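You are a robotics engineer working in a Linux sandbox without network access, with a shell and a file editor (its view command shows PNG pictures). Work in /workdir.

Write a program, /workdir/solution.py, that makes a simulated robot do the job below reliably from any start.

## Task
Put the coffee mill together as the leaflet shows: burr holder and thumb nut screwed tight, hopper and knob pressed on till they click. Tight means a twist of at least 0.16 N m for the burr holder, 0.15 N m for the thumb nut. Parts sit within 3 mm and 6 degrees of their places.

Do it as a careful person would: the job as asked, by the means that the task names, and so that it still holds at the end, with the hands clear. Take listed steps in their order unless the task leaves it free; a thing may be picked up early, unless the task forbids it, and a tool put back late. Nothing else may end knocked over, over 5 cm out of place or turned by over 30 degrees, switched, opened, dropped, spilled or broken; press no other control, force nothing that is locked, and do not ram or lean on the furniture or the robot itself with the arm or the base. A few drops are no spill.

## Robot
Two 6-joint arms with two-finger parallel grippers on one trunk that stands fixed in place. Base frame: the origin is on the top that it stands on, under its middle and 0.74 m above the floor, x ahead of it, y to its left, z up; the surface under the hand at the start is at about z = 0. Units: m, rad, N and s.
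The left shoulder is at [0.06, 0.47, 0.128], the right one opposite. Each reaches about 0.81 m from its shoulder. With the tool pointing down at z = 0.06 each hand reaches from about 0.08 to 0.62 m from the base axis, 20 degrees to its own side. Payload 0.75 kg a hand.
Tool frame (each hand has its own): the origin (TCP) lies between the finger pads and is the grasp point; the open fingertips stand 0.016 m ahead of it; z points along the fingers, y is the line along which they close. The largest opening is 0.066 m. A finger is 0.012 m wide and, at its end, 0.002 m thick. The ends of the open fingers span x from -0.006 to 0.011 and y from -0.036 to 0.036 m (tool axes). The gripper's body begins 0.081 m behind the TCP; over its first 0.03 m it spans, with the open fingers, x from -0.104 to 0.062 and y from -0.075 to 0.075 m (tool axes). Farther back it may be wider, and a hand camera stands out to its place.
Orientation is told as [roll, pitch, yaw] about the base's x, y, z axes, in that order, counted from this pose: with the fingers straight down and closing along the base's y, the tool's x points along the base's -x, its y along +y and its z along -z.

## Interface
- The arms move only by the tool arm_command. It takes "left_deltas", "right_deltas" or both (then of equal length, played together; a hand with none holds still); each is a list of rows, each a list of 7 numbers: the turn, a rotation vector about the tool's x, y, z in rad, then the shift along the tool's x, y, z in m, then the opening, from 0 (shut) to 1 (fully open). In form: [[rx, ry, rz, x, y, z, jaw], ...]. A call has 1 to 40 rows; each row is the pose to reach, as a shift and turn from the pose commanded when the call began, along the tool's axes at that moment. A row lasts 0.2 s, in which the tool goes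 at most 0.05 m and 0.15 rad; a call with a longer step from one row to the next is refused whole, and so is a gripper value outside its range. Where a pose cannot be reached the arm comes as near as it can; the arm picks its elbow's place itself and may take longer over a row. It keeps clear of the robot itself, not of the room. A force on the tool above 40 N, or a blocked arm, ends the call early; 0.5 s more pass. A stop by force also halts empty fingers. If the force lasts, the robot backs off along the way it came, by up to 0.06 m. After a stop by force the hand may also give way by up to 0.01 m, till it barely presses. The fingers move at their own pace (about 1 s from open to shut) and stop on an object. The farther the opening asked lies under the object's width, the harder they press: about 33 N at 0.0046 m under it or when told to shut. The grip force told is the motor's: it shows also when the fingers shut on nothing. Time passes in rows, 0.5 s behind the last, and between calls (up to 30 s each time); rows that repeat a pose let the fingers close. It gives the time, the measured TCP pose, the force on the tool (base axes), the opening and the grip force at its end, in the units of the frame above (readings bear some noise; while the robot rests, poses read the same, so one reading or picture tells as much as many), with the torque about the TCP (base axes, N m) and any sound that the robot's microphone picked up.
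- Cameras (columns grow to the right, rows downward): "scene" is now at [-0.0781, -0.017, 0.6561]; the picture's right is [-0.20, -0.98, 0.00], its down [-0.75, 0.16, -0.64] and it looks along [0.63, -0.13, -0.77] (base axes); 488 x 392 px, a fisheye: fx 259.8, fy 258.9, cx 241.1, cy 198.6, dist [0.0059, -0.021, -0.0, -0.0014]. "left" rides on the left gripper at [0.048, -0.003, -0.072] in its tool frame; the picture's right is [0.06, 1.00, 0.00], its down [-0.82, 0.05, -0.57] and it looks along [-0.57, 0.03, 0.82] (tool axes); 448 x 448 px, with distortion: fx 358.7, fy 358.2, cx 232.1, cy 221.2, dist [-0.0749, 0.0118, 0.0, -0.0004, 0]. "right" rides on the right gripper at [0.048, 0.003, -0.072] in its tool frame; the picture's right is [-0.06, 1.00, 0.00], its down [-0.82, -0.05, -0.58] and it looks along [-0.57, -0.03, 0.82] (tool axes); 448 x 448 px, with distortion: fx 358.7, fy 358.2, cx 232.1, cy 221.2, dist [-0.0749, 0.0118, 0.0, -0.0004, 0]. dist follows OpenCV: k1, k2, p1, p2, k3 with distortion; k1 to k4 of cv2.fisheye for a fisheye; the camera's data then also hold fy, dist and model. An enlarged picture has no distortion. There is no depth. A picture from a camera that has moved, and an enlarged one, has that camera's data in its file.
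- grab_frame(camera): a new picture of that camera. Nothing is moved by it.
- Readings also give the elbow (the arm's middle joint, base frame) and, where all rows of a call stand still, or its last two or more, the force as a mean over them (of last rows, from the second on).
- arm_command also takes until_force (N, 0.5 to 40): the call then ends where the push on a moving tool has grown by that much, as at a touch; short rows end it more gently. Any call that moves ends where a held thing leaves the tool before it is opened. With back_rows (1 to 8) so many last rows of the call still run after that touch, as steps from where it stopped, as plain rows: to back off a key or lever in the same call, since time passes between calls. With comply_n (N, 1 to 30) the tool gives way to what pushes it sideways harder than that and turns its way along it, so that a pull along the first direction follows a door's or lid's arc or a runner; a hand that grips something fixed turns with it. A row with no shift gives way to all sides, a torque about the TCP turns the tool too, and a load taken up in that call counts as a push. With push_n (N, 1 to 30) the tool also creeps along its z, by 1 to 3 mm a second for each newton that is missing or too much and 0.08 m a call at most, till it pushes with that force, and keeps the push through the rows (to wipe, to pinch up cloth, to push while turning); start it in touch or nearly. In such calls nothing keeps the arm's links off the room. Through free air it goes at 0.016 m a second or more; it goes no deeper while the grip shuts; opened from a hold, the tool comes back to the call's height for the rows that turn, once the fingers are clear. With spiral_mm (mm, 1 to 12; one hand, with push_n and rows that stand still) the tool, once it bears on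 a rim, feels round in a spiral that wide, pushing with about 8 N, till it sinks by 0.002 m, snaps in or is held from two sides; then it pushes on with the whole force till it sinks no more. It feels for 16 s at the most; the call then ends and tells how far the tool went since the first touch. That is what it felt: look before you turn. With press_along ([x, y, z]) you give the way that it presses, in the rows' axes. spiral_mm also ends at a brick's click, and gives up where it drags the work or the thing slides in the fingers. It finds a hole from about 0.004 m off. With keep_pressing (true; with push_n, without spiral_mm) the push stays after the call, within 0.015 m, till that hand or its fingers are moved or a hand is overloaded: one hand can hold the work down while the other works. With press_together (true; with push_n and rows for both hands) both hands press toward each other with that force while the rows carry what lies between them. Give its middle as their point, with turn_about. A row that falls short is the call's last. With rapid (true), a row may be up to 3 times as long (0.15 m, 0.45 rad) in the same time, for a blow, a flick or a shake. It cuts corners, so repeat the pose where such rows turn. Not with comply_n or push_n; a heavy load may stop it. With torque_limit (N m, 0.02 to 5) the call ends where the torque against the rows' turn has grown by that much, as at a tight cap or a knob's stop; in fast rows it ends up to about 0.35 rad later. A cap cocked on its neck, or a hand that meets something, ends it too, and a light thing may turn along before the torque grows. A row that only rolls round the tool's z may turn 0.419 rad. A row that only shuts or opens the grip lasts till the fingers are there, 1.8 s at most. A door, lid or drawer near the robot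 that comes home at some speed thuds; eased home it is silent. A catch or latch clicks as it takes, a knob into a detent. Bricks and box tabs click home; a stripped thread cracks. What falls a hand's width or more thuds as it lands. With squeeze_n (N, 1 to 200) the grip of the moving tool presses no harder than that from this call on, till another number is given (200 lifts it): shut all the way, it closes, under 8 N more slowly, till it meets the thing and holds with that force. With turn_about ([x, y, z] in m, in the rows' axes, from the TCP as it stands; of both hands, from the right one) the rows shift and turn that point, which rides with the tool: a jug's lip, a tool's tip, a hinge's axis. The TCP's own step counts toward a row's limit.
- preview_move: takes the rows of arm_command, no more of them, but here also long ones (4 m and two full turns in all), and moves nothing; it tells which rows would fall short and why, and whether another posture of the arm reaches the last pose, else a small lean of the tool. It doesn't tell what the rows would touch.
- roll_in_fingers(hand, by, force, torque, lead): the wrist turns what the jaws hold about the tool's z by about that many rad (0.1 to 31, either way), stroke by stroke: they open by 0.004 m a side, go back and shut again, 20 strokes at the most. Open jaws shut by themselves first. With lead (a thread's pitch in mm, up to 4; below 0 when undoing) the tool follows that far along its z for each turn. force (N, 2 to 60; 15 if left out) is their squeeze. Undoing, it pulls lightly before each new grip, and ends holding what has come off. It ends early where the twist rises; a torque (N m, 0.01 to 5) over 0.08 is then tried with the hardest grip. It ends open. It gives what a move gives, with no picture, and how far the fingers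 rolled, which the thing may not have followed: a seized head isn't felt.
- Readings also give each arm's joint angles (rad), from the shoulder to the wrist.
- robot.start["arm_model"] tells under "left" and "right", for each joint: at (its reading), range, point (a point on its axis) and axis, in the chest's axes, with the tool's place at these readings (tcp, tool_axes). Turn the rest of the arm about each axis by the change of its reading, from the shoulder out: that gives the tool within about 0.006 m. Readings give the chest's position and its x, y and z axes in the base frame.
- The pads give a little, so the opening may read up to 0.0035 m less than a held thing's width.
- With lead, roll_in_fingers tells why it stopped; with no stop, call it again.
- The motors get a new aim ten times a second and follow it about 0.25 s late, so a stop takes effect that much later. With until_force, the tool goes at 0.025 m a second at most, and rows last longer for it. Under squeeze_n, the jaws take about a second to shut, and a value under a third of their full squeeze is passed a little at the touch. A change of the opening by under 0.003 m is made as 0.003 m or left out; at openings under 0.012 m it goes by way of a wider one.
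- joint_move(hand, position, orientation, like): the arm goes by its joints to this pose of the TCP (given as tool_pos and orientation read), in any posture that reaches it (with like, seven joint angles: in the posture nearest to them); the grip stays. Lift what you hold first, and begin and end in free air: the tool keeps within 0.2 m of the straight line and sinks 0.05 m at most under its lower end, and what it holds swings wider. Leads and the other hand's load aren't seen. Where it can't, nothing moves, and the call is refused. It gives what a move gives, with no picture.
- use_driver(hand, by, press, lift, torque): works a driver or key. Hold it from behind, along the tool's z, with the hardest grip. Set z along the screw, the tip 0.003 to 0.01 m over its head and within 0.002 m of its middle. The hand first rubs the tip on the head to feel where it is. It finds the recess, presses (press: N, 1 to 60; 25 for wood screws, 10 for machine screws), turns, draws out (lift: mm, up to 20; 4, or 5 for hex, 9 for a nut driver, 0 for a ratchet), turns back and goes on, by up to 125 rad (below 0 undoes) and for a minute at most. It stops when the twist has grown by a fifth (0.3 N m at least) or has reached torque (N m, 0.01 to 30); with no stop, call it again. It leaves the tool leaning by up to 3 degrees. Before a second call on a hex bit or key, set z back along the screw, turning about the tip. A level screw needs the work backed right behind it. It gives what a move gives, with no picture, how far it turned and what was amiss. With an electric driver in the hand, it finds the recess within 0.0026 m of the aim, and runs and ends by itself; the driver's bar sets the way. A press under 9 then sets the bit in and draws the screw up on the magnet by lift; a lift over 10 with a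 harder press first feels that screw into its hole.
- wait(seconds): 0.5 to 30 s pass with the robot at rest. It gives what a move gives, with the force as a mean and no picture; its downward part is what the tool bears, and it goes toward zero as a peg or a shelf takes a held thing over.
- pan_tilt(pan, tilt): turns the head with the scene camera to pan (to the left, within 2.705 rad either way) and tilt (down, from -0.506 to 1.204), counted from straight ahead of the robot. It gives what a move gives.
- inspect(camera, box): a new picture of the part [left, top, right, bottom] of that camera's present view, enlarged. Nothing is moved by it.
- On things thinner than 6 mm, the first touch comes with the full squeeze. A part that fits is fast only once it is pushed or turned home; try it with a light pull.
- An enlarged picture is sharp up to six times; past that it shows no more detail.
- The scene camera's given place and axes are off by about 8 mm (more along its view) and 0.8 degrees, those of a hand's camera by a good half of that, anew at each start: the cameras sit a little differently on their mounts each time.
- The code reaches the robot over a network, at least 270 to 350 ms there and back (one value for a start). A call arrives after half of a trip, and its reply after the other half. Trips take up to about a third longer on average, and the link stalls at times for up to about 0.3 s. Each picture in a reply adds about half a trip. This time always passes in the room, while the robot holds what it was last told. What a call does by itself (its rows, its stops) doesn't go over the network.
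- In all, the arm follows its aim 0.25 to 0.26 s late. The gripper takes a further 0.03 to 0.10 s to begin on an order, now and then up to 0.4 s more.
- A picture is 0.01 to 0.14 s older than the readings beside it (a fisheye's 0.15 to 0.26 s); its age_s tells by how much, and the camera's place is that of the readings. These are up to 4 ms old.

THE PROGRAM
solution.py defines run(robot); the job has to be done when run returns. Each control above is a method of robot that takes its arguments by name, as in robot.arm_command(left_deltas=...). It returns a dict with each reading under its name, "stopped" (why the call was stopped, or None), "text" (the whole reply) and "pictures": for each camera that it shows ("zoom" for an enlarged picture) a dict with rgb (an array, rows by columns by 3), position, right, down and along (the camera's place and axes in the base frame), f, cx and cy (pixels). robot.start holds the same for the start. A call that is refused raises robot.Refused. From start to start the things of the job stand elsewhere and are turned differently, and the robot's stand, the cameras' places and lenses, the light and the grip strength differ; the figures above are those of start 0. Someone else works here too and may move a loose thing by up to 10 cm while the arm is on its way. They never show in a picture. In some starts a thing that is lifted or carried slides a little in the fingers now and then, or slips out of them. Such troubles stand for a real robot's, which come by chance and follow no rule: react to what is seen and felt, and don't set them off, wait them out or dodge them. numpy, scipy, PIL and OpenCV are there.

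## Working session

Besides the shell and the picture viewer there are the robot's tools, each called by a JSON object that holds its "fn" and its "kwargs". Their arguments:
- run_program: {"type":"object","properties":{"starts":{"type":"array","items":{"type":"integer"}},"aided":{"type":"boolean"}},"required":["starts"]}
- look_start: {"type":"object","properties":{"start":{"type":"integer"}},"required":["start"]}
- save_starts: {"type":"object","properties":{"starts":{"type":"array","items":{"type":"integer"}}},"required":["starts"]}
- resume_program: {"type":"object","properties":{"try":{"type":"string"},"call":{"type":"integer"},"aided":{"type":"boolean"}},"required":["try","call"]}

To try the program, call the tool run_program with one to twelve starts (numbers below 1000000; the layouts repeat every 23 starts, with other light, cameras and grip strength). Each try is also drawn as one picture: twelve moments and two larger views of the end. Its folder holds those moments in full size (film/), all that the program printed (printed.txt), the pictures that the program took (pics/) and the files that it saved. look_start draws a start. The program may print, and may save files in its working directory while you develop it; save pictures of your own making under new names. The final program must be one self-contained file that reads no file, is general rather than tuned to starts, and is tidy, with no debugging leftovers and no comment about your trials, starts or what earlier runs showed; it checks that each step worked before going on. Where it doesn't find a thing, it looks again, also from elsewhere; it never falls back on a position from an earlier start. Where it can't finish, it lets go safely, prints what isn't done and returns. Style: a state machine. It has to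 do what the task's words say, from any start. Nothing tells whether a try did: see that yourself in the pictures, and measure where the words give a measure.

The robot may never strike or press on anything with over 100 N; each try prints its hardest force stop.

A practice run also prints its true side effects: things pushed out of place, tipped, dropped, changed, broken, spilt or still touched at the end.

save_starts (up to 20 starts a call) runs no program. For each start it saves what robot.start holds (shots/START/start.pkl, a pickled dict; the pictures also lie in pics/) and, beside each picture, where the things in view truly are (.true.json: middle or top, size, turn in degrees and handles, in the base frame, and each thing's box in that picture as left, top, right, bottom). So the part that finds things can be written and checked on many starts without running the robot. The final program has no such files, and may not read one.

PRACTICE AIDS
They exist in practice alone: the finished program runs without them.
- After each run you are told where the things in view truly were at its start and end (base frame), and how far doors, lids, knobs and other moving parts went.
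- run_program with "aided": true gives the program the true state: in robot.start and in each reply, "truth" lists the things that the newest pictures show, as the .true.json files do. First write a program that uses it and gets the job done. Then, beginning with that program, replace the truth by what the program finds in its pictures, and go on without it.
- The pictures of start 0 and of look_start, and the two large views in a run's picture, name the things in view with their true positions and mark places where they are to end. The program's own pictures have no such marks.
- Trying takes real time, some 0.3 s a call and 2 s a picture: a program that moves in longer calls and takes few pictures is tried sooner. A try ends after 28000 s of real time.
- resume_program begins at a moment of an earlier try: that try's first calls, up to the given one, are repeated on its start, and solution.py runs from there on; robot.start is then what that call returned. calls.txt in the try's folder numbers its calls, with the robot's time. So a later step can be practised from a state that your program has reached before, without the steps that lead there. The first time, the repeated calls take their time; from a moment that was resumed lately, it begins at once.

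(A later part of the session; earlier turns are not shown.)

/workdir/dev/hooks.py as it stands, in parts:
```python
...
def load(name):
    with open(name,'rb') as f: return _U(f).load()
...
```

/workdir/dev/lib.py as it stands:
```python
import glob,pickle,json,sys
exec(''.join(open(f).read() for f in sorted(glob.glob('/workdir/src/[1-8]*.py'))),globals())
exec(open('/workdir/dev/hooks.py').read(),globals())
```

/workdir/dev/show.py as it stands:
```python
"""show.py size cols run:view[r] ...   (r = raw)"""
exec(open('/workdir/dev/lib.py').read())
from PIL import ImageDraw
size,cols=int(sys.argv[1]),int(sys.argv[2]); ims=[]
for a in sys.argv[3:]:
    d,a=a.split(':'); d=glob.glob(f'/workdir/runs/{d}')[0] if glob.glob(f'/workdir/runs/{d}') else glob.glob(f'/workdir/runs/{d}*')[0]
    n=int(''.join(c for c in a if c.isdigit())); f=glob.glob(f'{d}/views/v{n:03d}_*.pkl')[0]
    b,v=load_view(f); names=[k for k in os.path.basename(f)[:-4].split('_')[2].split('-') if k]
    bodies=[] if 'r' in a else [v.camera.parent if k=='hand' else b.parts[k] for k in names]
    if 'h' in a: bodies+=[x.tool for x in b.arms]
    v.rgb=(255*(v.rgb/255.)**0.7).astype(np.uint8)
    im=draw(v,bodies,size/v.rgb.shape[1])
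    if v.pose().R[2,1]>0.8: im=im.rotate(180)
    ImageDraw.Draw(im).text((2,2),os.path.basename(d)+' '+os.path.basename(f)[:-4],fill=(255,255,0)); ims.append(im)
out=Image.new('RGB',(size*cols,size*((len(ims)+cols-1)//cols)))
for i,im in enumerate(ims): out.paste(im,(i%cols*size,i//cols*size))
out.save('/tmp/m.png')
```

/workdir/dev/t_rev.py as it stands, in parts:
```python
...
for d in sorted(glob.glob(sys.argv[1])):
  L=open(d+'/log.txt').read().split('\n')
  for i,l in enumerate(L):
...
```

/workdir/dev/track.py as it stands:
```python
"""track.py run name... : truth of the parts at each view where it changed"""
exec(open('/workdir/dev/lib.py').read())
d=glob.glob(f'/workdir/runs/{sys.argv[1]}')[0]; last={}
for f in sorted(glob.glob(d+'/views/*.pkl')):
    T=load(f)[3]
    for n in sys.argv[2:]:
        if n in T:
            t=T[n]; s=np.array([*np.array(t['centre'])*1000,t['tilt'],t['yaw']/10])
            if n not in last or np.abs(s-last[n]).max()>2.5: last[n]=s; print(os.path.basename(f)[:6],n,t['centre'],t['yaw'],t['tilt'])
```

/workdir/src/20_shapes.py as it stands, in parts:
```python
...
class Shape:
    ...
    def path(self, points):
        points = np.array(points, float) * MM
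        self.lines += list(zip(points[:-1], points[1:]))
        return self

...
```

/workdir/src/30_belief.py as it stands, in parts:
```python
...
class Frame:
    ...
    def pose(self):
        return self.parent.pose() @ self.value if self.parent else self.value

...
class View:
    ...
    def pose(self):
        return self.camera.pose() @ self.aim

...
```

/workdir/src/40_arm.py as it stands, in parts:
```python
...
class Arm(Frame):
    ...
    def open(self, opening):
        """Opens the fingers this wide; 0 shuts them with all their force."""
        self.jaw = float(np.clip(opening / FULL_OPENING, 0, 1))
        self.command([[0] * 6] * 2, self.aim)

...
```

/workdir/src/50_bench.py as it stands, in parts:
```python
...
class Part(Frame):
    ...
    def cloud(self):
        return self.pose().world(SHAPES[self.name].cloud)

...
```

```bash
cd /workdir; python3 dev/track.py 029_start45 ring | tail -8; python3 dev/track.py 029_start34 ring | tail -8; dev/l 029_start45 'travel' 150 | awk '/STATE CHECK crank/{p=1} p' | head -64
```

```text
v090_r ring [0.161, 0.006, 0.088] -167.0 0
v175_l ring [0.159, 0.002, 0.102] 128.0 2
v177_l ring [0.161, 0.006, 0.1] 125.0 1
v179_l ring [0.158, 0.006, 0.1] 126.0 2
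v181_l ring [0.164, 0.009, 0.1] 126.0 2
v183_l ring [0.157, 0.006, 0.101] 126.0 3
v187_l ring [0.148, 0.0, 0.102] 126.0 26
v189_l ring [0.162, 0.005, 0.099] 122.0 0
v173_r ring [0.166, -0.003, 0.099] 147.0 0
v175_r ring [0.165, -0.004, 0.101] 144.0 3
v177_r ring [0.158, -0.011, 0.102] 141.0 35
v179_r ring [0.154, -0.015, 0.103] 138.0 32
v183_r ring [0.152, -0.014, 0.106] 136.0 20
v185_r ring [0.153, -0.016, 0.103] 137.0 30
v192_r ring [0.161, -0.01, 0.101] 140.0 19
v193_r ring [0.167, -0.003, 0.099] 140.0 0
[383 769.6] STATE CHECK crank right cpu 155
[384 769.6] v143_l hopper:0.88 spindle:0.31 spindle:0.75 crank:0.93
[385 769.6] v144_r hopper:0.96 spindle:0.85 crank:0.88
[386 769.6] SEATING crank False [0.6, 0.4, 59.1] lean [-6.0, -1.3] yaw -179.8
[386 769.6] STATE PREPARE nut right cpu 159
[390 785.2] v145_r spin(crank):0/0.77/0.03 crank:0.78
[392 789.0] v146_r crank:0.83
[395 794.9] miss grip right [-0.03 1.33 -0.06] [ 0.33 -0.04 0.07] F [0.2, 2.5, 0.9] T [0.09, 0.02, 0.04]
[396 796.6] width crank 0.0181 28.8
[401 805.8] v147_l hopper:0.86 crank:0.72
[402 805.8] v148_r hopper:0.94 crank:0.82
[402 805.8] STATE PICK nut right cpu 163
[404 814.1] v149_r nut:0.85
[407 818.5] v150_r nut:0.85
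[409 821.3] v151_r nut:0.82
[412 826.9] miss grip right [1.55 1.56 2.29] [ 0.26 -0.33 0.07] F [2.8, 2.8, 0.3] T [-0.03, 0.13, 0.0]
[413 828.3] width nut 0.0229 28.8
[414 828.3] v152_r nut:0.81
[414 828.3] STATE INSERT nut right cpu 164
[417 836.9] v153_l hopper:0.88 crank:0.72 spindle:0.45 spindle:0.67 nut:0.95
[418 836.9] v154_r hopper:0.95 crank:0.92 spindle:0.00 spindle:0.00 nut:0.81
[422 845.7] v155_l hopper:0.87 crank:0.64 crank:0.78 spindle:0.61 spindle:0.70 nut:0.94
[423 845.7] v156_r hopper:0.88 crank:0.93 spindle:0.00 spindle:0.00 nut:0.85
[423 845.7] line_up 86 [-0.2, 0.6, 84.7] lean [-0.1, 0.5] yaw 45.3 want 45
[428 859.1] v157_l hopper:0.54 hopper:0.90 crank:0.64 crank:0.80 spindle:0.76 nut:0.87
[429 859.1] v158_r hopper:0.90 crank:0.92 spindle:0.00 spindle:0.00 nut:0.84
[429 859.1] line_up 86 [0.3, -1.2, 84.7] lean [-0.1, -0.2] yaw 44.6 want 45
[434 872.6] v159_l hopper:0.56 hopper:0.90 crank:0.57 crank:0.79 spindle:0.46 spindle:0.66 nut:0.87
[435 872.6] v160_r hopper:0.90 crank:0.90 spindle:0.00 spindle:0.00 nut:0.83
[435 872.6] line_up 86 [0.0, 0.8, 88.2] lean [0.7, -0.2] yaw 47.4 want 45
[440 886.9] v161_l hopper:0.89 crank:0.56 crank:0.77 spindle:0.41 spindle:0.76 nut:0.76
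[441 886.9] v162_r hopper:0.41 hopper:0.89 crank:0.94 spindle:0.00 spindle:0.00 nut:0.81
[441 886.9] line_up 86 [-0.4, 1.8, 87.1] lean [-0.8, -0.2] yaw 44.0 want 45
[445 899.9] v163_l hopper:0.35 hopper:0.88 crank:0.65 crank:0.79 spindle:0.38 spindle:0.69 nut:0.84
[446 899.9] v164_r hopper:0.78 crank:0.90 spindle:0.00 spindle:0.00 nut:0.82
[446 899.9] line_up 86 [-1.3, 0.3, 84.9] lean [-0.2, -0.6] yaw 43.8 want 45
[449 910.8] v165_l hopper:0.40 hopper:0.88 crank:0.71 spindle:0.32 spindle:0.69 nut:0.94
[450 910.8] v166_r hopper:0.94 crank:0.96 spindle:0.00 spindle:0.00 nut:0.83
[450 910.8] line_up 86 [0.1, 0.0, 87.5] lean [-0.2, 0.0] yaw 51.0 want 45
[452 917.2] v167_l hopper:0.87 crank:0.69 spindle:0.88 nut:0.92
[452 917.2] lower 80.8 [-1.3, 0.3, 81.7] lean [-0.0, 0.2] yaw 46.0 F [1.3, 6.2, 2.7] T [-0.11, 0.02, -0.01]
[454 921.0] v168_l hopper:0.90 crank:0.52 crank:0.70 spindle:0.00 spindle:0.00 nut:0.80
[454 921.0] lower 75.5 [-2.4, -0.6, 75.0] lean [-1.3, 0.4] yaw 44.4 F [-0.9, -3.3, -2.7] T [-0.07, -0.03, 0.0]
[457 930.9] STATE CHECK nut right cpu 210
[458 930.9] v169_l hopper:0.64 hopper:0.86 crank:0.76 spindle:0.00 spindle:0.00 nut:0.95
[459 930.9] v170_r hopper:0.92 crank:0.90 spindle:0.00 spindle:0.00 nut:0.67 nut:0.87
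[459 930.9] SEATING nut False [-2.6, -0.2, 74.7] lean [-1.1, 1.3] yaw 43.8
[459 930.9] TROUBLE the nut does not sit right
[459 930.9] STATE PREPARE nut right cpu 213
[460 937.0] STATE PICK nut right cpu 213
[462 942.2] v171_r knob:0.99
[464 945.0] v172_r nut:0.81
[466 947.9] v173_r nut:0.81
[467 950.3] miss grip right [-0.34 -0.13 -0.23] [-0.13 -0.23 -0.08] F [-0.2, -0.8, -0.9] T [0.0, 0.0, 0.02]
[468 951.9] width nut 0.0226 29.0
[469 951.9] v174_r nut:0.76
[469 951.9] STATE INSERT nut right cpu 215
[472 959.5] v175_l hopper:0.91 crank:0.24 crank:0.20 spindle:0.27 spindle:0.55 nut:1.00
[473 959.5] v176_r hopper:0.73 crank:0.16 crank:0.14 spindle:0.39 spindle:0.50 nut:0.44 nut:0.94
[478 977.2] v177_l hopper:0.40 hopper:0.76 crank:0.19 crank:0.23 spindle:0.32 spindle:0.56 nut:0.91
[479 977.2] v178_r hopper:0.15 hopper:0.53 crank:0.26 crank:0.25 spindle:0.50 spindle:0.37 nut:0.87
[479 977.2] line_up 86 [-2.6, 4.8, 80.9] lean [-2.4, 1.7] yaw -60.6 want 315
[484 996.0] v179_l hopper:0.39 hopper:0.83 crank:0.19 crank:0.24 spindle:0.35 spindle:0.52 nut:0.83
[485 996.0] v180_r hopper:0.53 hopper:0.94 crank:0.33 crank:0.25 spindle:0.47 spindle:0.73 nut:0.85
```

```bash
cd /workdir; python3 dev/show.py 400 4 029_start45:155 029_start45:157 029_start45:163 029_start45:167 029_start45:156 029_start45:162 029_start45:169 029_start45:170; cat > dev/err.py <<'E'
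"""err.py run v0 v1 parts : belief minus truth per view"""
exec(open('/workdir/dev/lib.py').read())
for f in sorted(glob.glob(f'/workdir/runs/{sys.argv[1]}/views/*.pkl')):
    n=int(os.path.basename(f)[1:4])
    if int(sys.argv[2])<=n<=int(sys.argv[3]):
        b,v,_,T=load(f); o=[]
        for k in sys.argv[4:]:
            p=b.parts[k]; c=p.cloud(); c=(c.min(0)+c.max(0))/2
            o.append(f"{k} {np.round(c*1000,1).tolist()}"+(f" T{np.round(np.array(T[k]['centre'])*1000).astype(int).tolist()} {T[k]['tilt']}" if k in T else ''))
        print(os.path.basename(f)[:6],' | '.join(o))
E
python3 dev/err.py 029_start45 153 170 hopper spindle nut
```

```text
v153_l hopper [157.7, 1.1, 101.2] T[160, 5, 102] 0 | spindle [158.1, 1.1, 117.4] T[159, 5, 118] 2 | nut [159.0, 7.1, 179.4] T[160, 10, 180] 2
v154_r hopper [158.3, 1.6, 101.3] T[160, 5, 102] 0 | spindle [158.8, 1.5, 117.5] T[159, 5, 118] 2 | nut [158.9, 7.2, 179.3] T[160, 10, 180] 2
v155_l hopper [159.0, 0.1, 101.3] T[160, 5, 102] 0 | spindle [159.5, -0.2, 117.5] T[159, 5, 118] 2 | nut [158.6, 3.7, 170.0] T[160, 7, 172] 1
v156_r hopper [157.6, 1.7, 101.3] T[160, 5, 102] 0 | spindle [158.4, 1.5, 117.5] T[159, 5, 118] 2 | nut [158.6, 3.6, 169.8] T[160, 6, 172] 1
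v157_l hopper [158.5, 2.0, 101.3] T[160, 5, 102] 0 | spindle [159.4, 1.8, 117.5] T[159, 5, 118] 2 | nut [157.9, 3.2, 169.8] T[159, 6, 172] 1
v158_r hopper [158.6, 2.3, 101.3] T[160, 5, 102] 0 | spindle [159.7, 2.2, 117.5] T[159, 5, 118] 2 | nut [157.9, 3.2, 169.8] T[158, 5, 172] 1
v159_l hopper [157.3, 3.6, 101.3] T[160, 5, 102] 0 | spindle [158.3, 3.3, 117.4] T[159, 5, 118] 2 | nut [159.4, 3.9, 173.2] T[160, 7, 174] 1
v160_r hopper [158.2, 1.8, 101.3] T[160, 5, 102] 0 | spindle [159.2, 1.7, 117.5] T[159, 5, 118] 2 | nut [159.2, 3.9, 173.3] T[160, 7, 174] 1
v161_l hopper [158.8, -2.0, 101.3] T[160, 5, 102] 0 | spindle [159.7, -2.2, 117.6] T[159, 5, 118] 2 | nut [160.1, 3.6, 170.7] T[161, 6, 174] 1
v162_r hopper [158.3, 1.4, 101.3] T[160, 5, 102] 0 | spindle [159.1, 1.4, 117.6] T[159, 5, 118] 2 | nut [160.2, 3.0, 172.1] T[161, 6, 174] 1
v163_l hopper [159.0, -0.1, 101.3] T[160, 5, 102] 0 | spindle [159.7, -0.4, 117.6] T[159, 5, 118] 2 | nut [158.9, 2.6, 170.1] T[159, 6, 173] 0
v164_r hopper [157.7, 0.7, 101.2] T[160, 5, 102] 0 | spindle [158.6, 0.7, 117.6] T[159, 5, 118] 2 | nut [158.9, 2.5, 170.0] T[160, 6, 173] 0
v165_l hopper [157.0, 5.3, 101.2] T[160, 5, 102] 0 | spindle [157.6, 5.5, 117.6] T[159, 5, 118] 2 | nut [159.1, 1.3, 172.3] T[160, 5, 173] 0
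v166_r hopper [157.9, 0.9, 101.2] T[160, 5, 102] 0 | spindle [158.7, 1.1, 117.6] T[159, 5, 118] 2 | nut [158.9, 1.3, 172.6] T[160, 5, 174] 0
v167_l hopper [158.3, 1.0, 101.2] T[160, 5, 102] 0 | spindle [159.0, 1.2, 117.6] T[160, 5, 118] 2 | nut [159.5, 2.5, 166.9] T[160, 6, 167] 1
v168_l hopper [159.3, -0.6, 101.2] T[160, 5, 102] 0 | spindle [159.9, -0.5, 117.5] T[160, 4, 118] 0 | nut [159.0, 0.3, 160.2] T[160, 4, 162] 0
v169_l hopper [158.8, -0.4, 101.2] T[160, 5, 102] 0 | spindle [159.4, -0.1, 117.6] T[160, 5, 118] 1 | nut [159.0, 2.8, 161.3] T[160, 6, 162] 1
v170_r hopper [158.3, 0.9, 101.2] T[160, 5, 102] 0 | spindle [159.0, 1.2, 117.6] T[160, 5, 118] 1 | nut [159.2, 3.5, 159.8] T[160, 6, 162] 1
```

View /tmp/m.png

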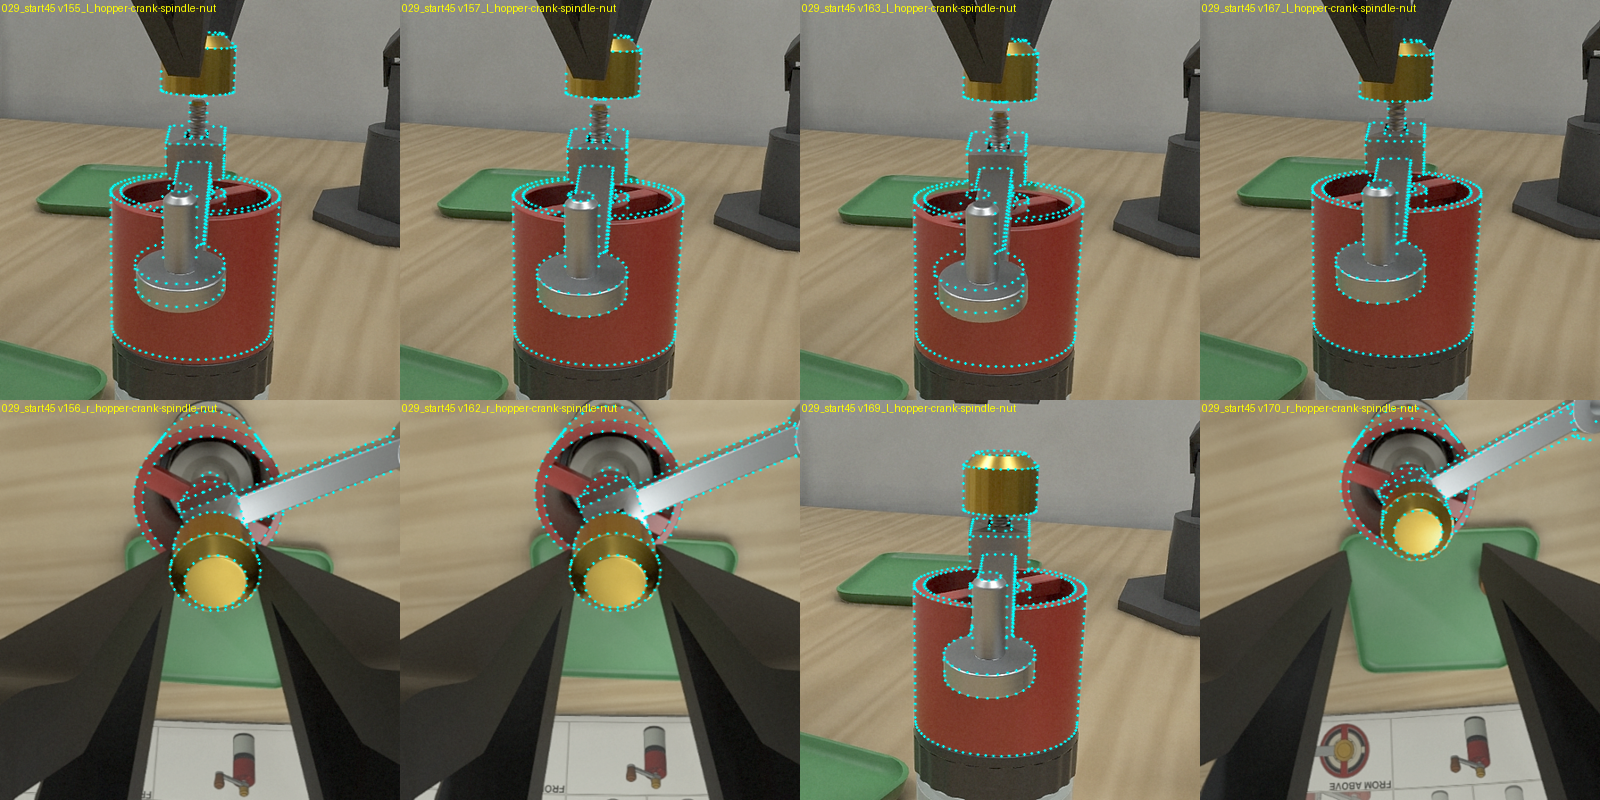

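```bash
cd /workdir; for r in 30 33 25; do echo == $r; dev/l 029_start$r 'travel' 140 | grep -B7 -A9 'does not go in' | cut -d']' -f2-; done
```

```text
== 30
 line_up 32 [0.4, -0.3, 33.3] lean [-0.1, 0.0] yaw 0.2 want 0
 v095_r holder:0.76 spindle:0.85 ring:0.93
 lower 26.8 [0.3, -0.0, 23.9] lean [-0.0, -0.1] yaw -0.3 F [-0.2, 2.3, -2.9] T [-0.07, 0.04, 0.0]
 v096_r holder:0.76 spindle:0.81 ring:0.93
 lower 21.7 [-0.1, -0.5, 21.8] lean [0.0, -0.1] yaw -0.3 F [-0.8, 4.5, -2.5] T [-0.12, -0.02, 0.01]
 v097_r holder:0.77 spindle:0.89 ring:0.97
 lower 16.5 [1.7, -0.3, 20.8] lean [-0.4, 0.0] yaw -0.3 F [-0.6, 6.4, -2.3] T [-0.1, -0.02, 0.0]
 TROUBLE the ring does not go in
 STATE RECOVER ring left cpu 141
 STATE INSERT ring left cpu 141
 v098_r holder:0.87 spindle:0.86 ring:0.84
 v099_l holder:0.80 spindle:0.91 ring:0.87
 v100_r holder:0.88 spindle:0.79 ring:0.89
 v101_l holder:0.78 spindle:0.87 ring:0.88
 line_up 103 [0.1, -0.8, 107.4] lean [-0.5, -0.0] yaw 0.1 want 0
 v102_r holder:0.87 spindle:0.78 ring:0.78
 v103_l holder:0.85 spindle:0.67 spindle:0.71 ring:0.89
== 33
 v079_r holder:0.75 spindle:0.66 spindle:0.74 ring:0.72
 v080_l holder:0.77 spindle:0.79 ring:0.93
 line_up 32 [-0.1, -0.4, 31.6] lean [0.0, 0.0] yaw 179.7 want 180
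 v081_r holder:0.76 spindle:0.59 spindle:0.79 ring:0.67 ring:0.76
 lower 26.8 [-1.5, 1.7, 29.5] lean [0.5, 0.1] yaw -166.2 F [0.0, -3.0, 3.7] T [0.08, -0.05, 0.02]
 v082_r holder:0.73 spindle:0.00 spindle:0.00 ring:0.44 ring:0.88
 lower 21.7 [-3.0, 1.2, 27.1] lean [6.2, 2.9] yaw -176.2 F [-0.4, 2.4, 0.1] T [-0.11, -0.02, -0.01]
 TROUBLE the ring does not go in
 STATE RECOVER ring left cpu 105
 STATE INSERT ring left cpu 105
 v083_r holder:0.83 spindle:0.81 ring:0.94
 v084_l holder:0.76 spindle:0.92 ring:0.91
 v085_r holder:0.82 spindle:0.85 ring:0.84
 v086_l holder:0.76 spindle:0.94 ring:0.93
 line_up 103 [0.1, -0.0, 102.2] lean [-0.0, -0.2] yaw -179.8 want 180
 v087_r holder:0.82 spindle:0.78 ring:0.83
 lower 97.0 [-0.4, -0.2, 97.4] lean [0.1, -0.2] yaw -179.8 F [-0.8, 1.1, -1.5] T [-0.02, -0.05, 0.05]
== 25
 v155_r hopper:0.91 crank:0.74 spindle:0.91 nut:0.78
 v156_l hopper:0.25 hopper:0.91 crank:0.83 spindle:0.41 spindle:0.54 nut:0.96
 line_up 86 [0.0, 0.1, 82.8] lean [0.3, -1.0] yaw 60.8 want 60
 v157_r hopper:0.92 crank:0.57 crank:0.35 spindle:0.94 nut:0.75
 lower 80.8 [1.6, -0.6, 81.8] lean [0.9, -0.5] yaw 59.2 F [-0.3, 2.6, -0.9] T [-0.13, -0.02, -0.04]
 v158_r hopper:0.91 crank:0.71 spindle:0.93 nut:0.77
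 lower 75.5 [2.0, -0.9, 81.7] lean [-0.6, 0.4] yaw 59.4 F [0.2, -4.5, 5.9] T [0.21, 0.02, 0.01]
 TROUBLE the nut does not go in
 STATE RECOVER nut left cpu 211
 STATE INSERT nut left cpu 211
 v159_r hopper:0.93 crank:0.83 spindle:0.74 nut:0.94
 v160_l hopper:0.29 hopper:0.95 crank:0.78 spindle:0.56 spindle:0.77 nut:0.92
 v161_r hopper:0.89 crank:0.83 spindle:0.81 nut:0.92
 v162_l hopper:0.92 crank:0.92 spindle:0.43 spindle:0.70 nut:0.92
 line_up 86 [-0.2, -1.2, 85.5] lean [-0.4, -0.9] yaw 58.9 want 60
 v163_r hopper:0.91 crank:0.87 spindle:0.92 nut:0.93
 v164_l hopper:0.94 crank:0.89 spindle:0.44 spindle:0.59 nut:0.93
```

```bash
cd /workdir; dev/l 029_start34 'travel' 120 | grep -B22 -A9 'not on its thread' | cut -d']' -f2-; echo; dev/l 029_start26 'travel' 120 | grep -B7 -A3 'does not show the crank' | cut -d']' -f2-;  echo; dev/l 029_start28 'travel' 120 | grep -B16 -A3 'over its seat' | cut -d']' -f2-
```

```text
 v153_r hopper:0.97 crank:0.81
 v154_r hopper:0.97 crank:0.81
 miss level right [ 1.41 -0.32 -1. ] [-0.21 0.16 -0.24] F [0.0, 0.5, -2.9] T [0.11, -0.05, 0.08]
 v155_l nut:0.87
 v156_l nut:0.88
 miss grip left [-0.64 -0.05 -0.16] [ 0.1 0.07 -0.09] F [-1.1, 3.6, -1.9] T [-0.12, -0.04, 0.02]
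 width nut 0.0226 33.3
 stroke False 5.61 5.65 F [0.5, -1.2, 0.8] T [0.17, -0.01, 0.05]
 v157_r hopper:0.95 crank:0.49 crank:0.39 spindle:0.00 spindle:0.00 nut:0.54 nut:0.69
 v158_l hopper:0.79 crank:0.49 crank:0.34 spindle:0.00 spindle:0.00 nut:0.45 nut:0.50
 regrip [-2.9, -4.4, 80.0] lean [1.1, -1.7] yaw 6.7
 miss grip left [-0.08 -0.79 0.9 ] [-0.16 0.05 0.03] F [-0.4, -1.3, -0.4] T [-0.08, -0.06, 0.0]
 width nut 0.0215 33.3
 stroke False 9.98 5.61 F [0.1, 0.0, -0.2] T [0.02, 0.05, 0.04]
 v159_r hopper:0.40 hopper:0.98 crank:0.33 crank:0.31 spindle:0.00 spindle:0.00 nut:0.46 nut:0.90
 v160_l hopper:0.83 crank:0.47 crank:0.50 spindle:0.00 spindle:0.00 nut:0.33 nut:0.25
 regrip [-6.1, 2.4, 84.1] lean [2.5, -1.0] yaw 45.1
 miss grip left [-0.14 0.22 -0.9 ] [ 0.09 0.06 -0.06] F [0.8, -4.8, 1.1] T [0.11, 0.05, -0.05]
 width nut 0.0218 32.5
 stroke False 14.12 5.4 F [1.9, 0.9, -0.4] T [0.17, -0.07, 0.05]
 v161_r hopper:0.98 crank:0.40 crank:0.42 spindle:0.00 spindle:0.00 nut:0.00 nut:0.00
 v162_l hopper:0.90 crank:0.62 crank:0.75 spindle:0.00 spindle:0.00 nut:0.45 nut:0.29
 TROUBLE the nut is not on its thread
 STATE RECOVER nut left cpu 195
 STATE CHECK nut left cpu 195
 v163_r hopper:1.00 crank:0.60 crank:0.82 spindle:0.64 spindle:0.67 nut:0.29 nut:0.92
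 v164_l hopper:0.93 crank:0.65 crank:0.70 spindle:0.00 spindle:0.00 nut:0.72
 SEATING nut False [-3.8, -0.2, 76.6] lean [-2.4, -1.1] yaw 94.1
 TROUBLE the nut does not sit right
 STATE PREPARE nut left cpu 202
 STATE PICK nut left cpu 202
 v165_l 

 lower 75.5 [0.7, 0.1, 76.6] lean [-0.9, 1.0] yaw 59.5 F [1.5, -2.9, 2.9] T [0.1, -0.01, 0.11]
 STATE CHECK nut left cpu 312
 v182_r hopper:0.31 hopper:0.81 crank:0.36 crank:0.49 spindle:0.00 spindle:0.00 nut:0.89
 v183_l hopper:0.82 crank:0.43 crank:0.77 spindle:0.62 spindle:0.71 nut:0.87
 SEATING nut False [2.3, 0.4, 76.4] lean [0.8, 2.0] yaw 59.5
 STATE FASTEN nut left cpu 321
 v184_r hopper:0.96 crank:0.41 crank:0.38
 TROUBLE the right camera does not show the crank
 STATE RECOVER nut left cpu 325
 STATE CHECK nut left cpu 325
 v185_r hopper:0.96 crank:0.39 crank:0.33 spindle:0.50 spindle:0.82 nut:0.50 nut:0.66

 stopped: stopped in row 8 (left hand): the torque grew by the amount asked; the commanded pose is now the measured
 stroke True 0.01 0.45 F [0.0, -0.1, 0.3] T [-0.04, -0.04, 0.01]
 tighten False 0.583 F [0.0, 1.1, -0.2] T [-0.09, 0.05, 0.18]
 v167_r hopper:0.96 crank:0.32 crank:0.41 spindle:0.00 spindle:0.00 nut:0.68 nut:0.69
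 v168_l hopper:0.91 crank:0.78 spindle:0.00 spindle:0.00 nut:0.80
 regrip [-2.2, 0.1, 70.0] lean [-0.7, -0.1] yaw -73.5
 miss grip left [-0.81 -0.04 -0.97] [0.07 0.12 0.02] F [0.4, -1.9, -0.3] T [-0.04, -0.09, 0.02]
 width nut 0.0228 28.2
 stopped: stopped in row 3 (left hand): the torque grew by the amount asked; the commanded pose is now the measured
 stroke True 0.04 0.11 F [0.6, -2.8, 0.0] T [0.03, -0.07, -0.01]
 stopped: stopped in row 32 (left hand): the torque grew by the amount asked; the commanded pose is now the measure
 tighten True 0.571 F [-0.4, 1.9, 0.2] T [-0.06, -0.06, 0.05]
 STATE CHECK nut left cpu 205
 v169_r hopper:0.83 crank:0.28 crank:0.55 spindle:0.00 spindle:0.00 nut:0.94
 v170_l hopper:0.97 crank:0.82 spindle:0.00 spindle:0.00 nut:0.72
 SEATING nut True [-1.7, 0.4, 72.4] lean [-1.1, 0.3] yaw -114.4
 TROUBLE the nut stands 2.4 mm over its seat
 STATE RECOVER nut left cpu 210
 STATE CHECK nut left cpu 210
 v171_r hopper:0.90 crank:0.69 spindle:0.00 spindle:0.00 nut:0.95
```

```bash
cd /workdir; python3 dev/show.py 400 4 029_start34:154 029_start34:156 029_start34:157 029_start34:158 029_start34:159 029_start26:182 029_start26:184 029_start28:169; python3 dev/err.py 029_start34 154 160 hopper crank nut;  python3 dev/err.py 029_start26 182 184 hopper crank nut
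```

```text
v154_r hopper [160.8, 2.3, 101.1] T[156, 3, 102] 0 | crank [151.9, -36.5, 137.4] T[146, -39, 143] 8 | nut [160.4, 1.2, 160.6] T[155, 1, 162] 1
v155_l hopper [160.7, 2.2, 101.1] T[156, 3, 102] 0 | crank [151.8, -36.5, 137.4] T[146, -39, 143] 8 | nut [160.2, 1.1, 160.5] T[155, 1, 162] 1
v156_l hopper [160.6, 2.2, 101.1] T[156, 3, 102] 0 | crank [151.8, -36.6, 137.4] T[146, -39, 143] 8 | nut [160.2, 1.1, 160.5] T[155, 1, 162] 1
v157_r hopper [164.1, -0.7, 101.1] T[156, 3, 102] 0 | crank [157.7, -40.9, 136.3] T[142, -37, 144] 6 | nut [169.0, -5.9, 164.4] T[155, 2, 161] 1
v158_l hopper [160.8, 1.2, 101.1] T[156, 3, 102] 0 | crank [155.9, -39.4, 136.1] T[142, -37, 144] 6 | nut [168.2, -4.6, 164.5] T[155, 2, 161] 1
v159_r hopper [160.4, -1.2, 101.1] T[165, -3, 102] 0 | crank [145.0, -39.2, 134.7] T[148, -42, 142] 8 | nut [157.2, -8.9, 168.6] T[164, -5, 160] 2
v160_l hopper [168.6, -2.4, 101.1] T[165, -3, 102] 0 | crank [155.0, -40.3, 135.8] T[148, -42, 142] 8 | nut [162.6, -8.5, 168.8] T[164, -5, 160] 2
v182_r hopper [150.8, 8.9, 101.1] T[166, 8, 102] 0 | crank [142.3, -31.2, 134.3] T[153, -34, 143] 8 | nut [150.5, 5.3, 161.3] T[165, 5, 162] 2
v183_l hopper [155.4, 8.9, 101.1] T[166, 8, 102] 0 | crank [140.3, -28.4, 134.1] T[153, -34, 143] 8 | nut [153.2, 6.2, 161.1] T[165, 5, 162] 2
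v184_r hopper [158.4, 6.2, 101.1] T[166, 8, 102] 0 | crank [142.5, -30.4, 134.4] T[153, -34, 143] 8 | nut [155.6, 4.1, 161.2] T[165, 5, 162] 2
```

View /tmp/m.png

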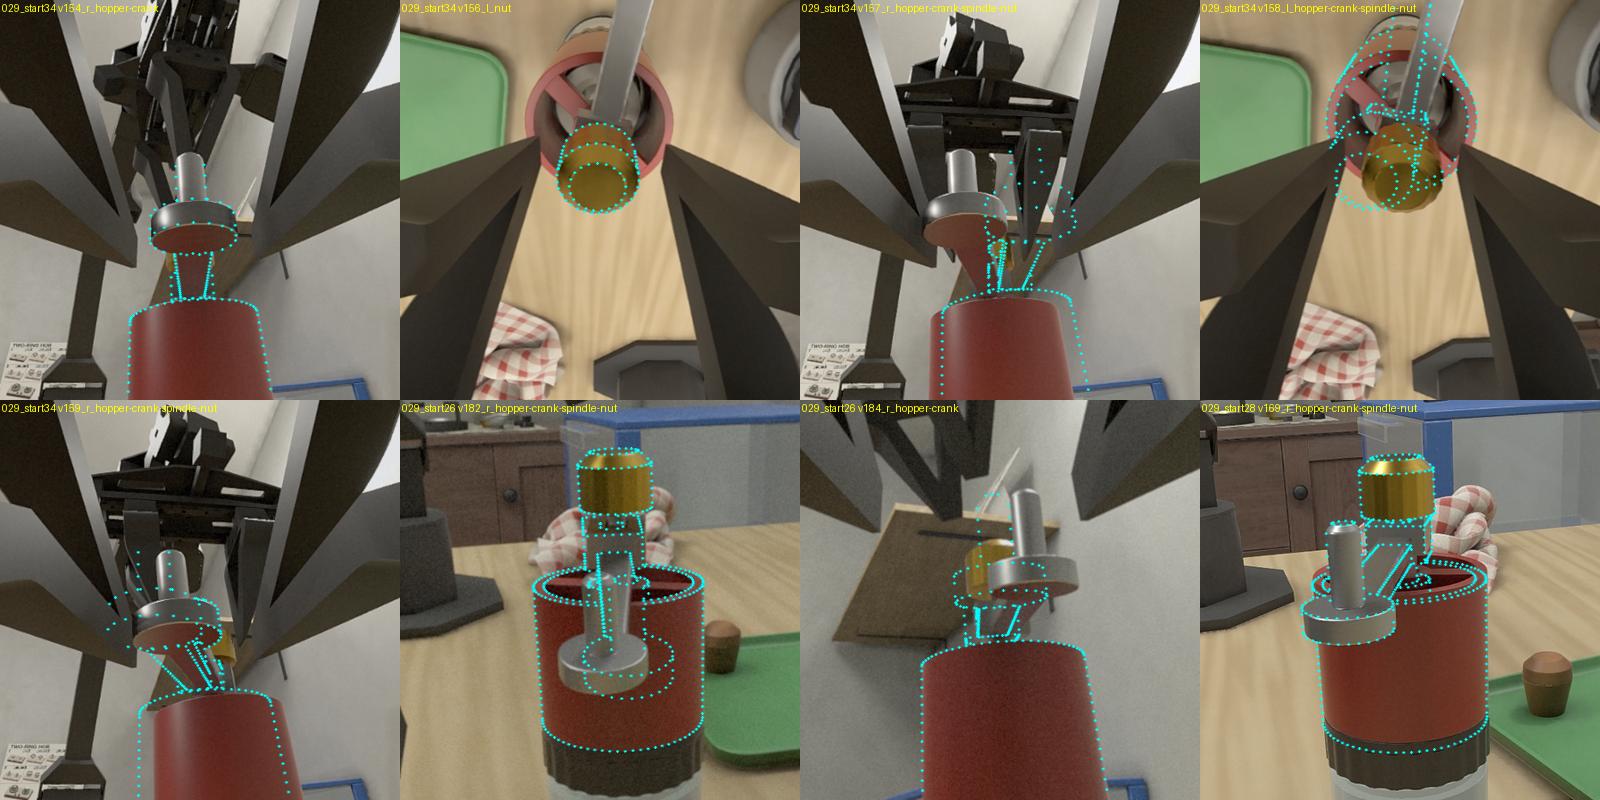

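```bash
cd /workdir; cat > /tmp/t.py <<'E'
exec(open('/workdir/dev/lib.py').read())
d='runs/029_start26'; L={l.split(' v')[1][:3]:l.split(' v')[1][6:] for l in open(d+'/log.txt') if ' v' in l and '_' in l.split(' v')[1][:5]}
for f in sorted(glob.glob(d+'/views/*.pkl')):
    n=int(os.path.basename(f)[1:4])
    if 150<=n<=178:
        b,v,_,T=load(f); print(os.path.basename(f)[:6],np.round(b.parts['hopper'].pose().p[:2]*1000),T.get('hopper',{}).get('centre'),*[np.round(a.tool.value.p*1000) for a in b.arms],L[f'{n:03d}'].strip().replace('spindle','sp').replace('hopper','ho').replace('crank','cr'))
E
python3 /tmp/t.py
```

```text
v150_l [156.   4.] [0.167, 0.004, 0.102] [1. 0. 0.] [1. 1. 3.] nut:0.88
v151_l [156.   4.] [0.167, 0.004, 0.102] [ 0.  0. -0.] [1. 1. 3.] nut:0.77
v152_l [156.   4.] [0.167, 0.004, 0.102] [ 0. -0. -0.] [1. 1. 3.] nut:0.84
v153_l [156.   4.] [0.167, 0.004, 0.102] [ 0. -0. -0.] [1. 1. 3.] nut:0.80
v154_r [157.   4.] [0.167, 0.004, 0.102] [ 0. -0. -0.] [1. 1. 2.] ho:0.81 cr:0.73 sp:0.64 sp:0.61 nut:0.93
v155_l [157.   4.] [0.167, 0.004, 0.102] [ 0. -0.  0.] [1. 1. 2.] ho:0.90 cr:0.85 sp:0.55 sp:0.75 nut:0.85
v156_r [157.   4.] [0.167, 0.004, 0.102] [ 0.  0. -1.] [1. 1. 2.] ho:0.77 cr:0.76 sp:0.62 sp:0.64 nut:0.93
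v157_l [157.   4.] [0.167, 0.004, 0.102] [ 0. -0. -1.] [1. 1. 2.] ho:0.89 cr:0.80 sp:0.76 nut:0.85
v158_r [157.   4.] [0.167, 0.004, 0.102] [ 0. -0. -1.] [1. 1. 2.] ho:0.80 cr:0.76 sp:0.57 sp:0.52 nut:0.90
v159_l [157.   4.] [0.167, 0.004, 0.102] [ 0. -0. -1.] [1. 1. 2.] ho:0.88 cr:0.80 sp:0.71 nut:0.88
v160_r [146.  -0.] [0.167, 0.004, 0.102] [-1. -0. -4.] [-1.  2.  0.] ho:0.78 cr:0.80 sp:0.59 sp:0.68 nut:0.81
v161_l [156.   4.] [0.167, 0.004, 0.102] [ 3. -1. -1.] [-1.  2.  0.] ho:0.41 ho:0.89 cr:0.45 cr:0.62 sp:0.75 nut:0.83
v162_r [145.   2.] [0.167, 0.004, 0.102] [ 0.  0. -5.] [-0.  3.  0.] ho:0.43 ho:0.84 cr:0.58 cr:0.72 sp:0.51 sp:0.70 nut:0.82
v163_l [154.   4.] [0.167, 0.004, 0.102] [ 3. -0. -1.] [-1.  3.  0.] ho:0.33 ho:0.87 cr:0.37 cr:0.38 sp:0.74 nut:0.83
v164_r [155.   6.] [0.167, 0.004, 0.102] [ 2.  0. -1.] [0. 3. 2.] ho:0.49 ho:0.78 cr:0.45 cr:0.37 sp:0.54 sp:0.58 nut:0.90
v165_l [155.   5.] [0.167, 0.004, 0.102] [ 2. -0. -0.] [1. 3. 1.] ho:0.87 cr:0.36 cr:0.31 sp:0.60 sp:0.83 nut:0.77
v166_r [155.   5.] [0.167, 0.004, 0.102] [ 2. -0. -1.] [1. 3. 1.] ho:0.79 cr:0.52 cr:0.35 sp:0.56 sp:0.35 nut:0.92
v167_l [155.   5.] [0.167, 0.004, 0.102] [ 2.  0. -1.] [1. 3. 1.] ho:0.90 cr:0.71 sp:0.67 sp:0.72 nut:0.81
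v168_r [155.   5.] [0.167, 0.004, 0.102] [ 1.  0. -1.] [1. 3. 2.] ho:0.86 cr:0.75 sp:0.55 sp:0.48 nut:0.97
v169_l [156.   5.] [0.167, 0.004, 0.102] [ 2.  0. -0.] [1. 3. 2.] ho:0.91 cr:0.82 sp:0.63 sp:0.78 nut:0.86
v170_r [145.   3.] [0.167, 0.004, 0.102] [ 2. -0. -6.] [-1.  4. -1.] ho:0.86 cr:0.75 sp:0.44 sp:0.70 nut:0.91
v171_l [154.   4.] [0.167, 0.004, 0.102] [ 5. -1. -2.] [-1.  4. -1.] ho:0.31 ho:0.89 cr:0.39 cr:0.39 sp:0.64 sp:0.82 nut:0.85
v172_r [155.   6.] [0.167, 0.004, 0.102] [ 4. -0. -1.] [0. 5. 2.] ho:0.39 ho:0.86 cr:0.59 cr:0.77 sp:0.66 sp:0.64 nut:0.92
v173_l [154.   5.] [0.167, 0.004, 0.102] [ 4.  0. -1.] [0. 5. 1.] ho:0.92 cr:0.85 sp:0.60 sp:0.82 nut:0.84
v174_r [154.   5.] [0.167, 0.004, 0.102] [ 3.  0. -1.] [1. 4. 1.] ho:0.82 cr:0.48 cr:0.47 sp:0.62 sp:0.58 nut:0.84
v175_l [154.   4.] [0.167, 0.004, 0.102] [ 4.  0. -1.] [1. 5. 1.] ho:0.80 cr:0.67 cr:0.73 sp:0.55 sp:0.76 nut:0.84
v176_r [154.   5.] [0.167, 0.004, 0.102] [4. 0. 1.] [1. 4. 2.] ho:0.83 cr:0.80 sp:0.41 sp:0.57 nut:0.97
v177_l [154.   4.] [0.167, 0.004, 0.102] [ 3.  0. -1.] [1. 4. 2.] ho:0.54 ho:0.90 cr:0.82 sp:0.60 sp:0.76 nut:0.86
v178_r [154.   5.] [0.167, 0.004, 0.102] [ 3.  0. -1.] [1. 4. 1.] ho:0.44 ho:0.84 cr:0.46 cr:0.49 sp:0.64 sp:0.66 nut:0.92
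```

```bash
cd /workdir; wc -l src/*; ls runs | tail -30
```

```text
  108 src/10_geometry.py
  141 src/20_shapes.py
  346 src/30_belief.py
  265 src/40_arm.py
  316 src/50_bench.py
  130 src/60_finder.py
  426 src/70_job.py
 1732 total
017_start2
018_start2
019_start2
020_start2
021_start2
022_start2
023_start2
024_start2
025_start2
026_start2
027_start6
027_start8
028_start0
028_start13
028_start2
028_start6
028_start8
028_start9
029_start23
029_start24
029_start25
029_start26
029_start27
029_start28
029_start29
029_start30
029_start32
029_start33
029_start34
029_start45
```

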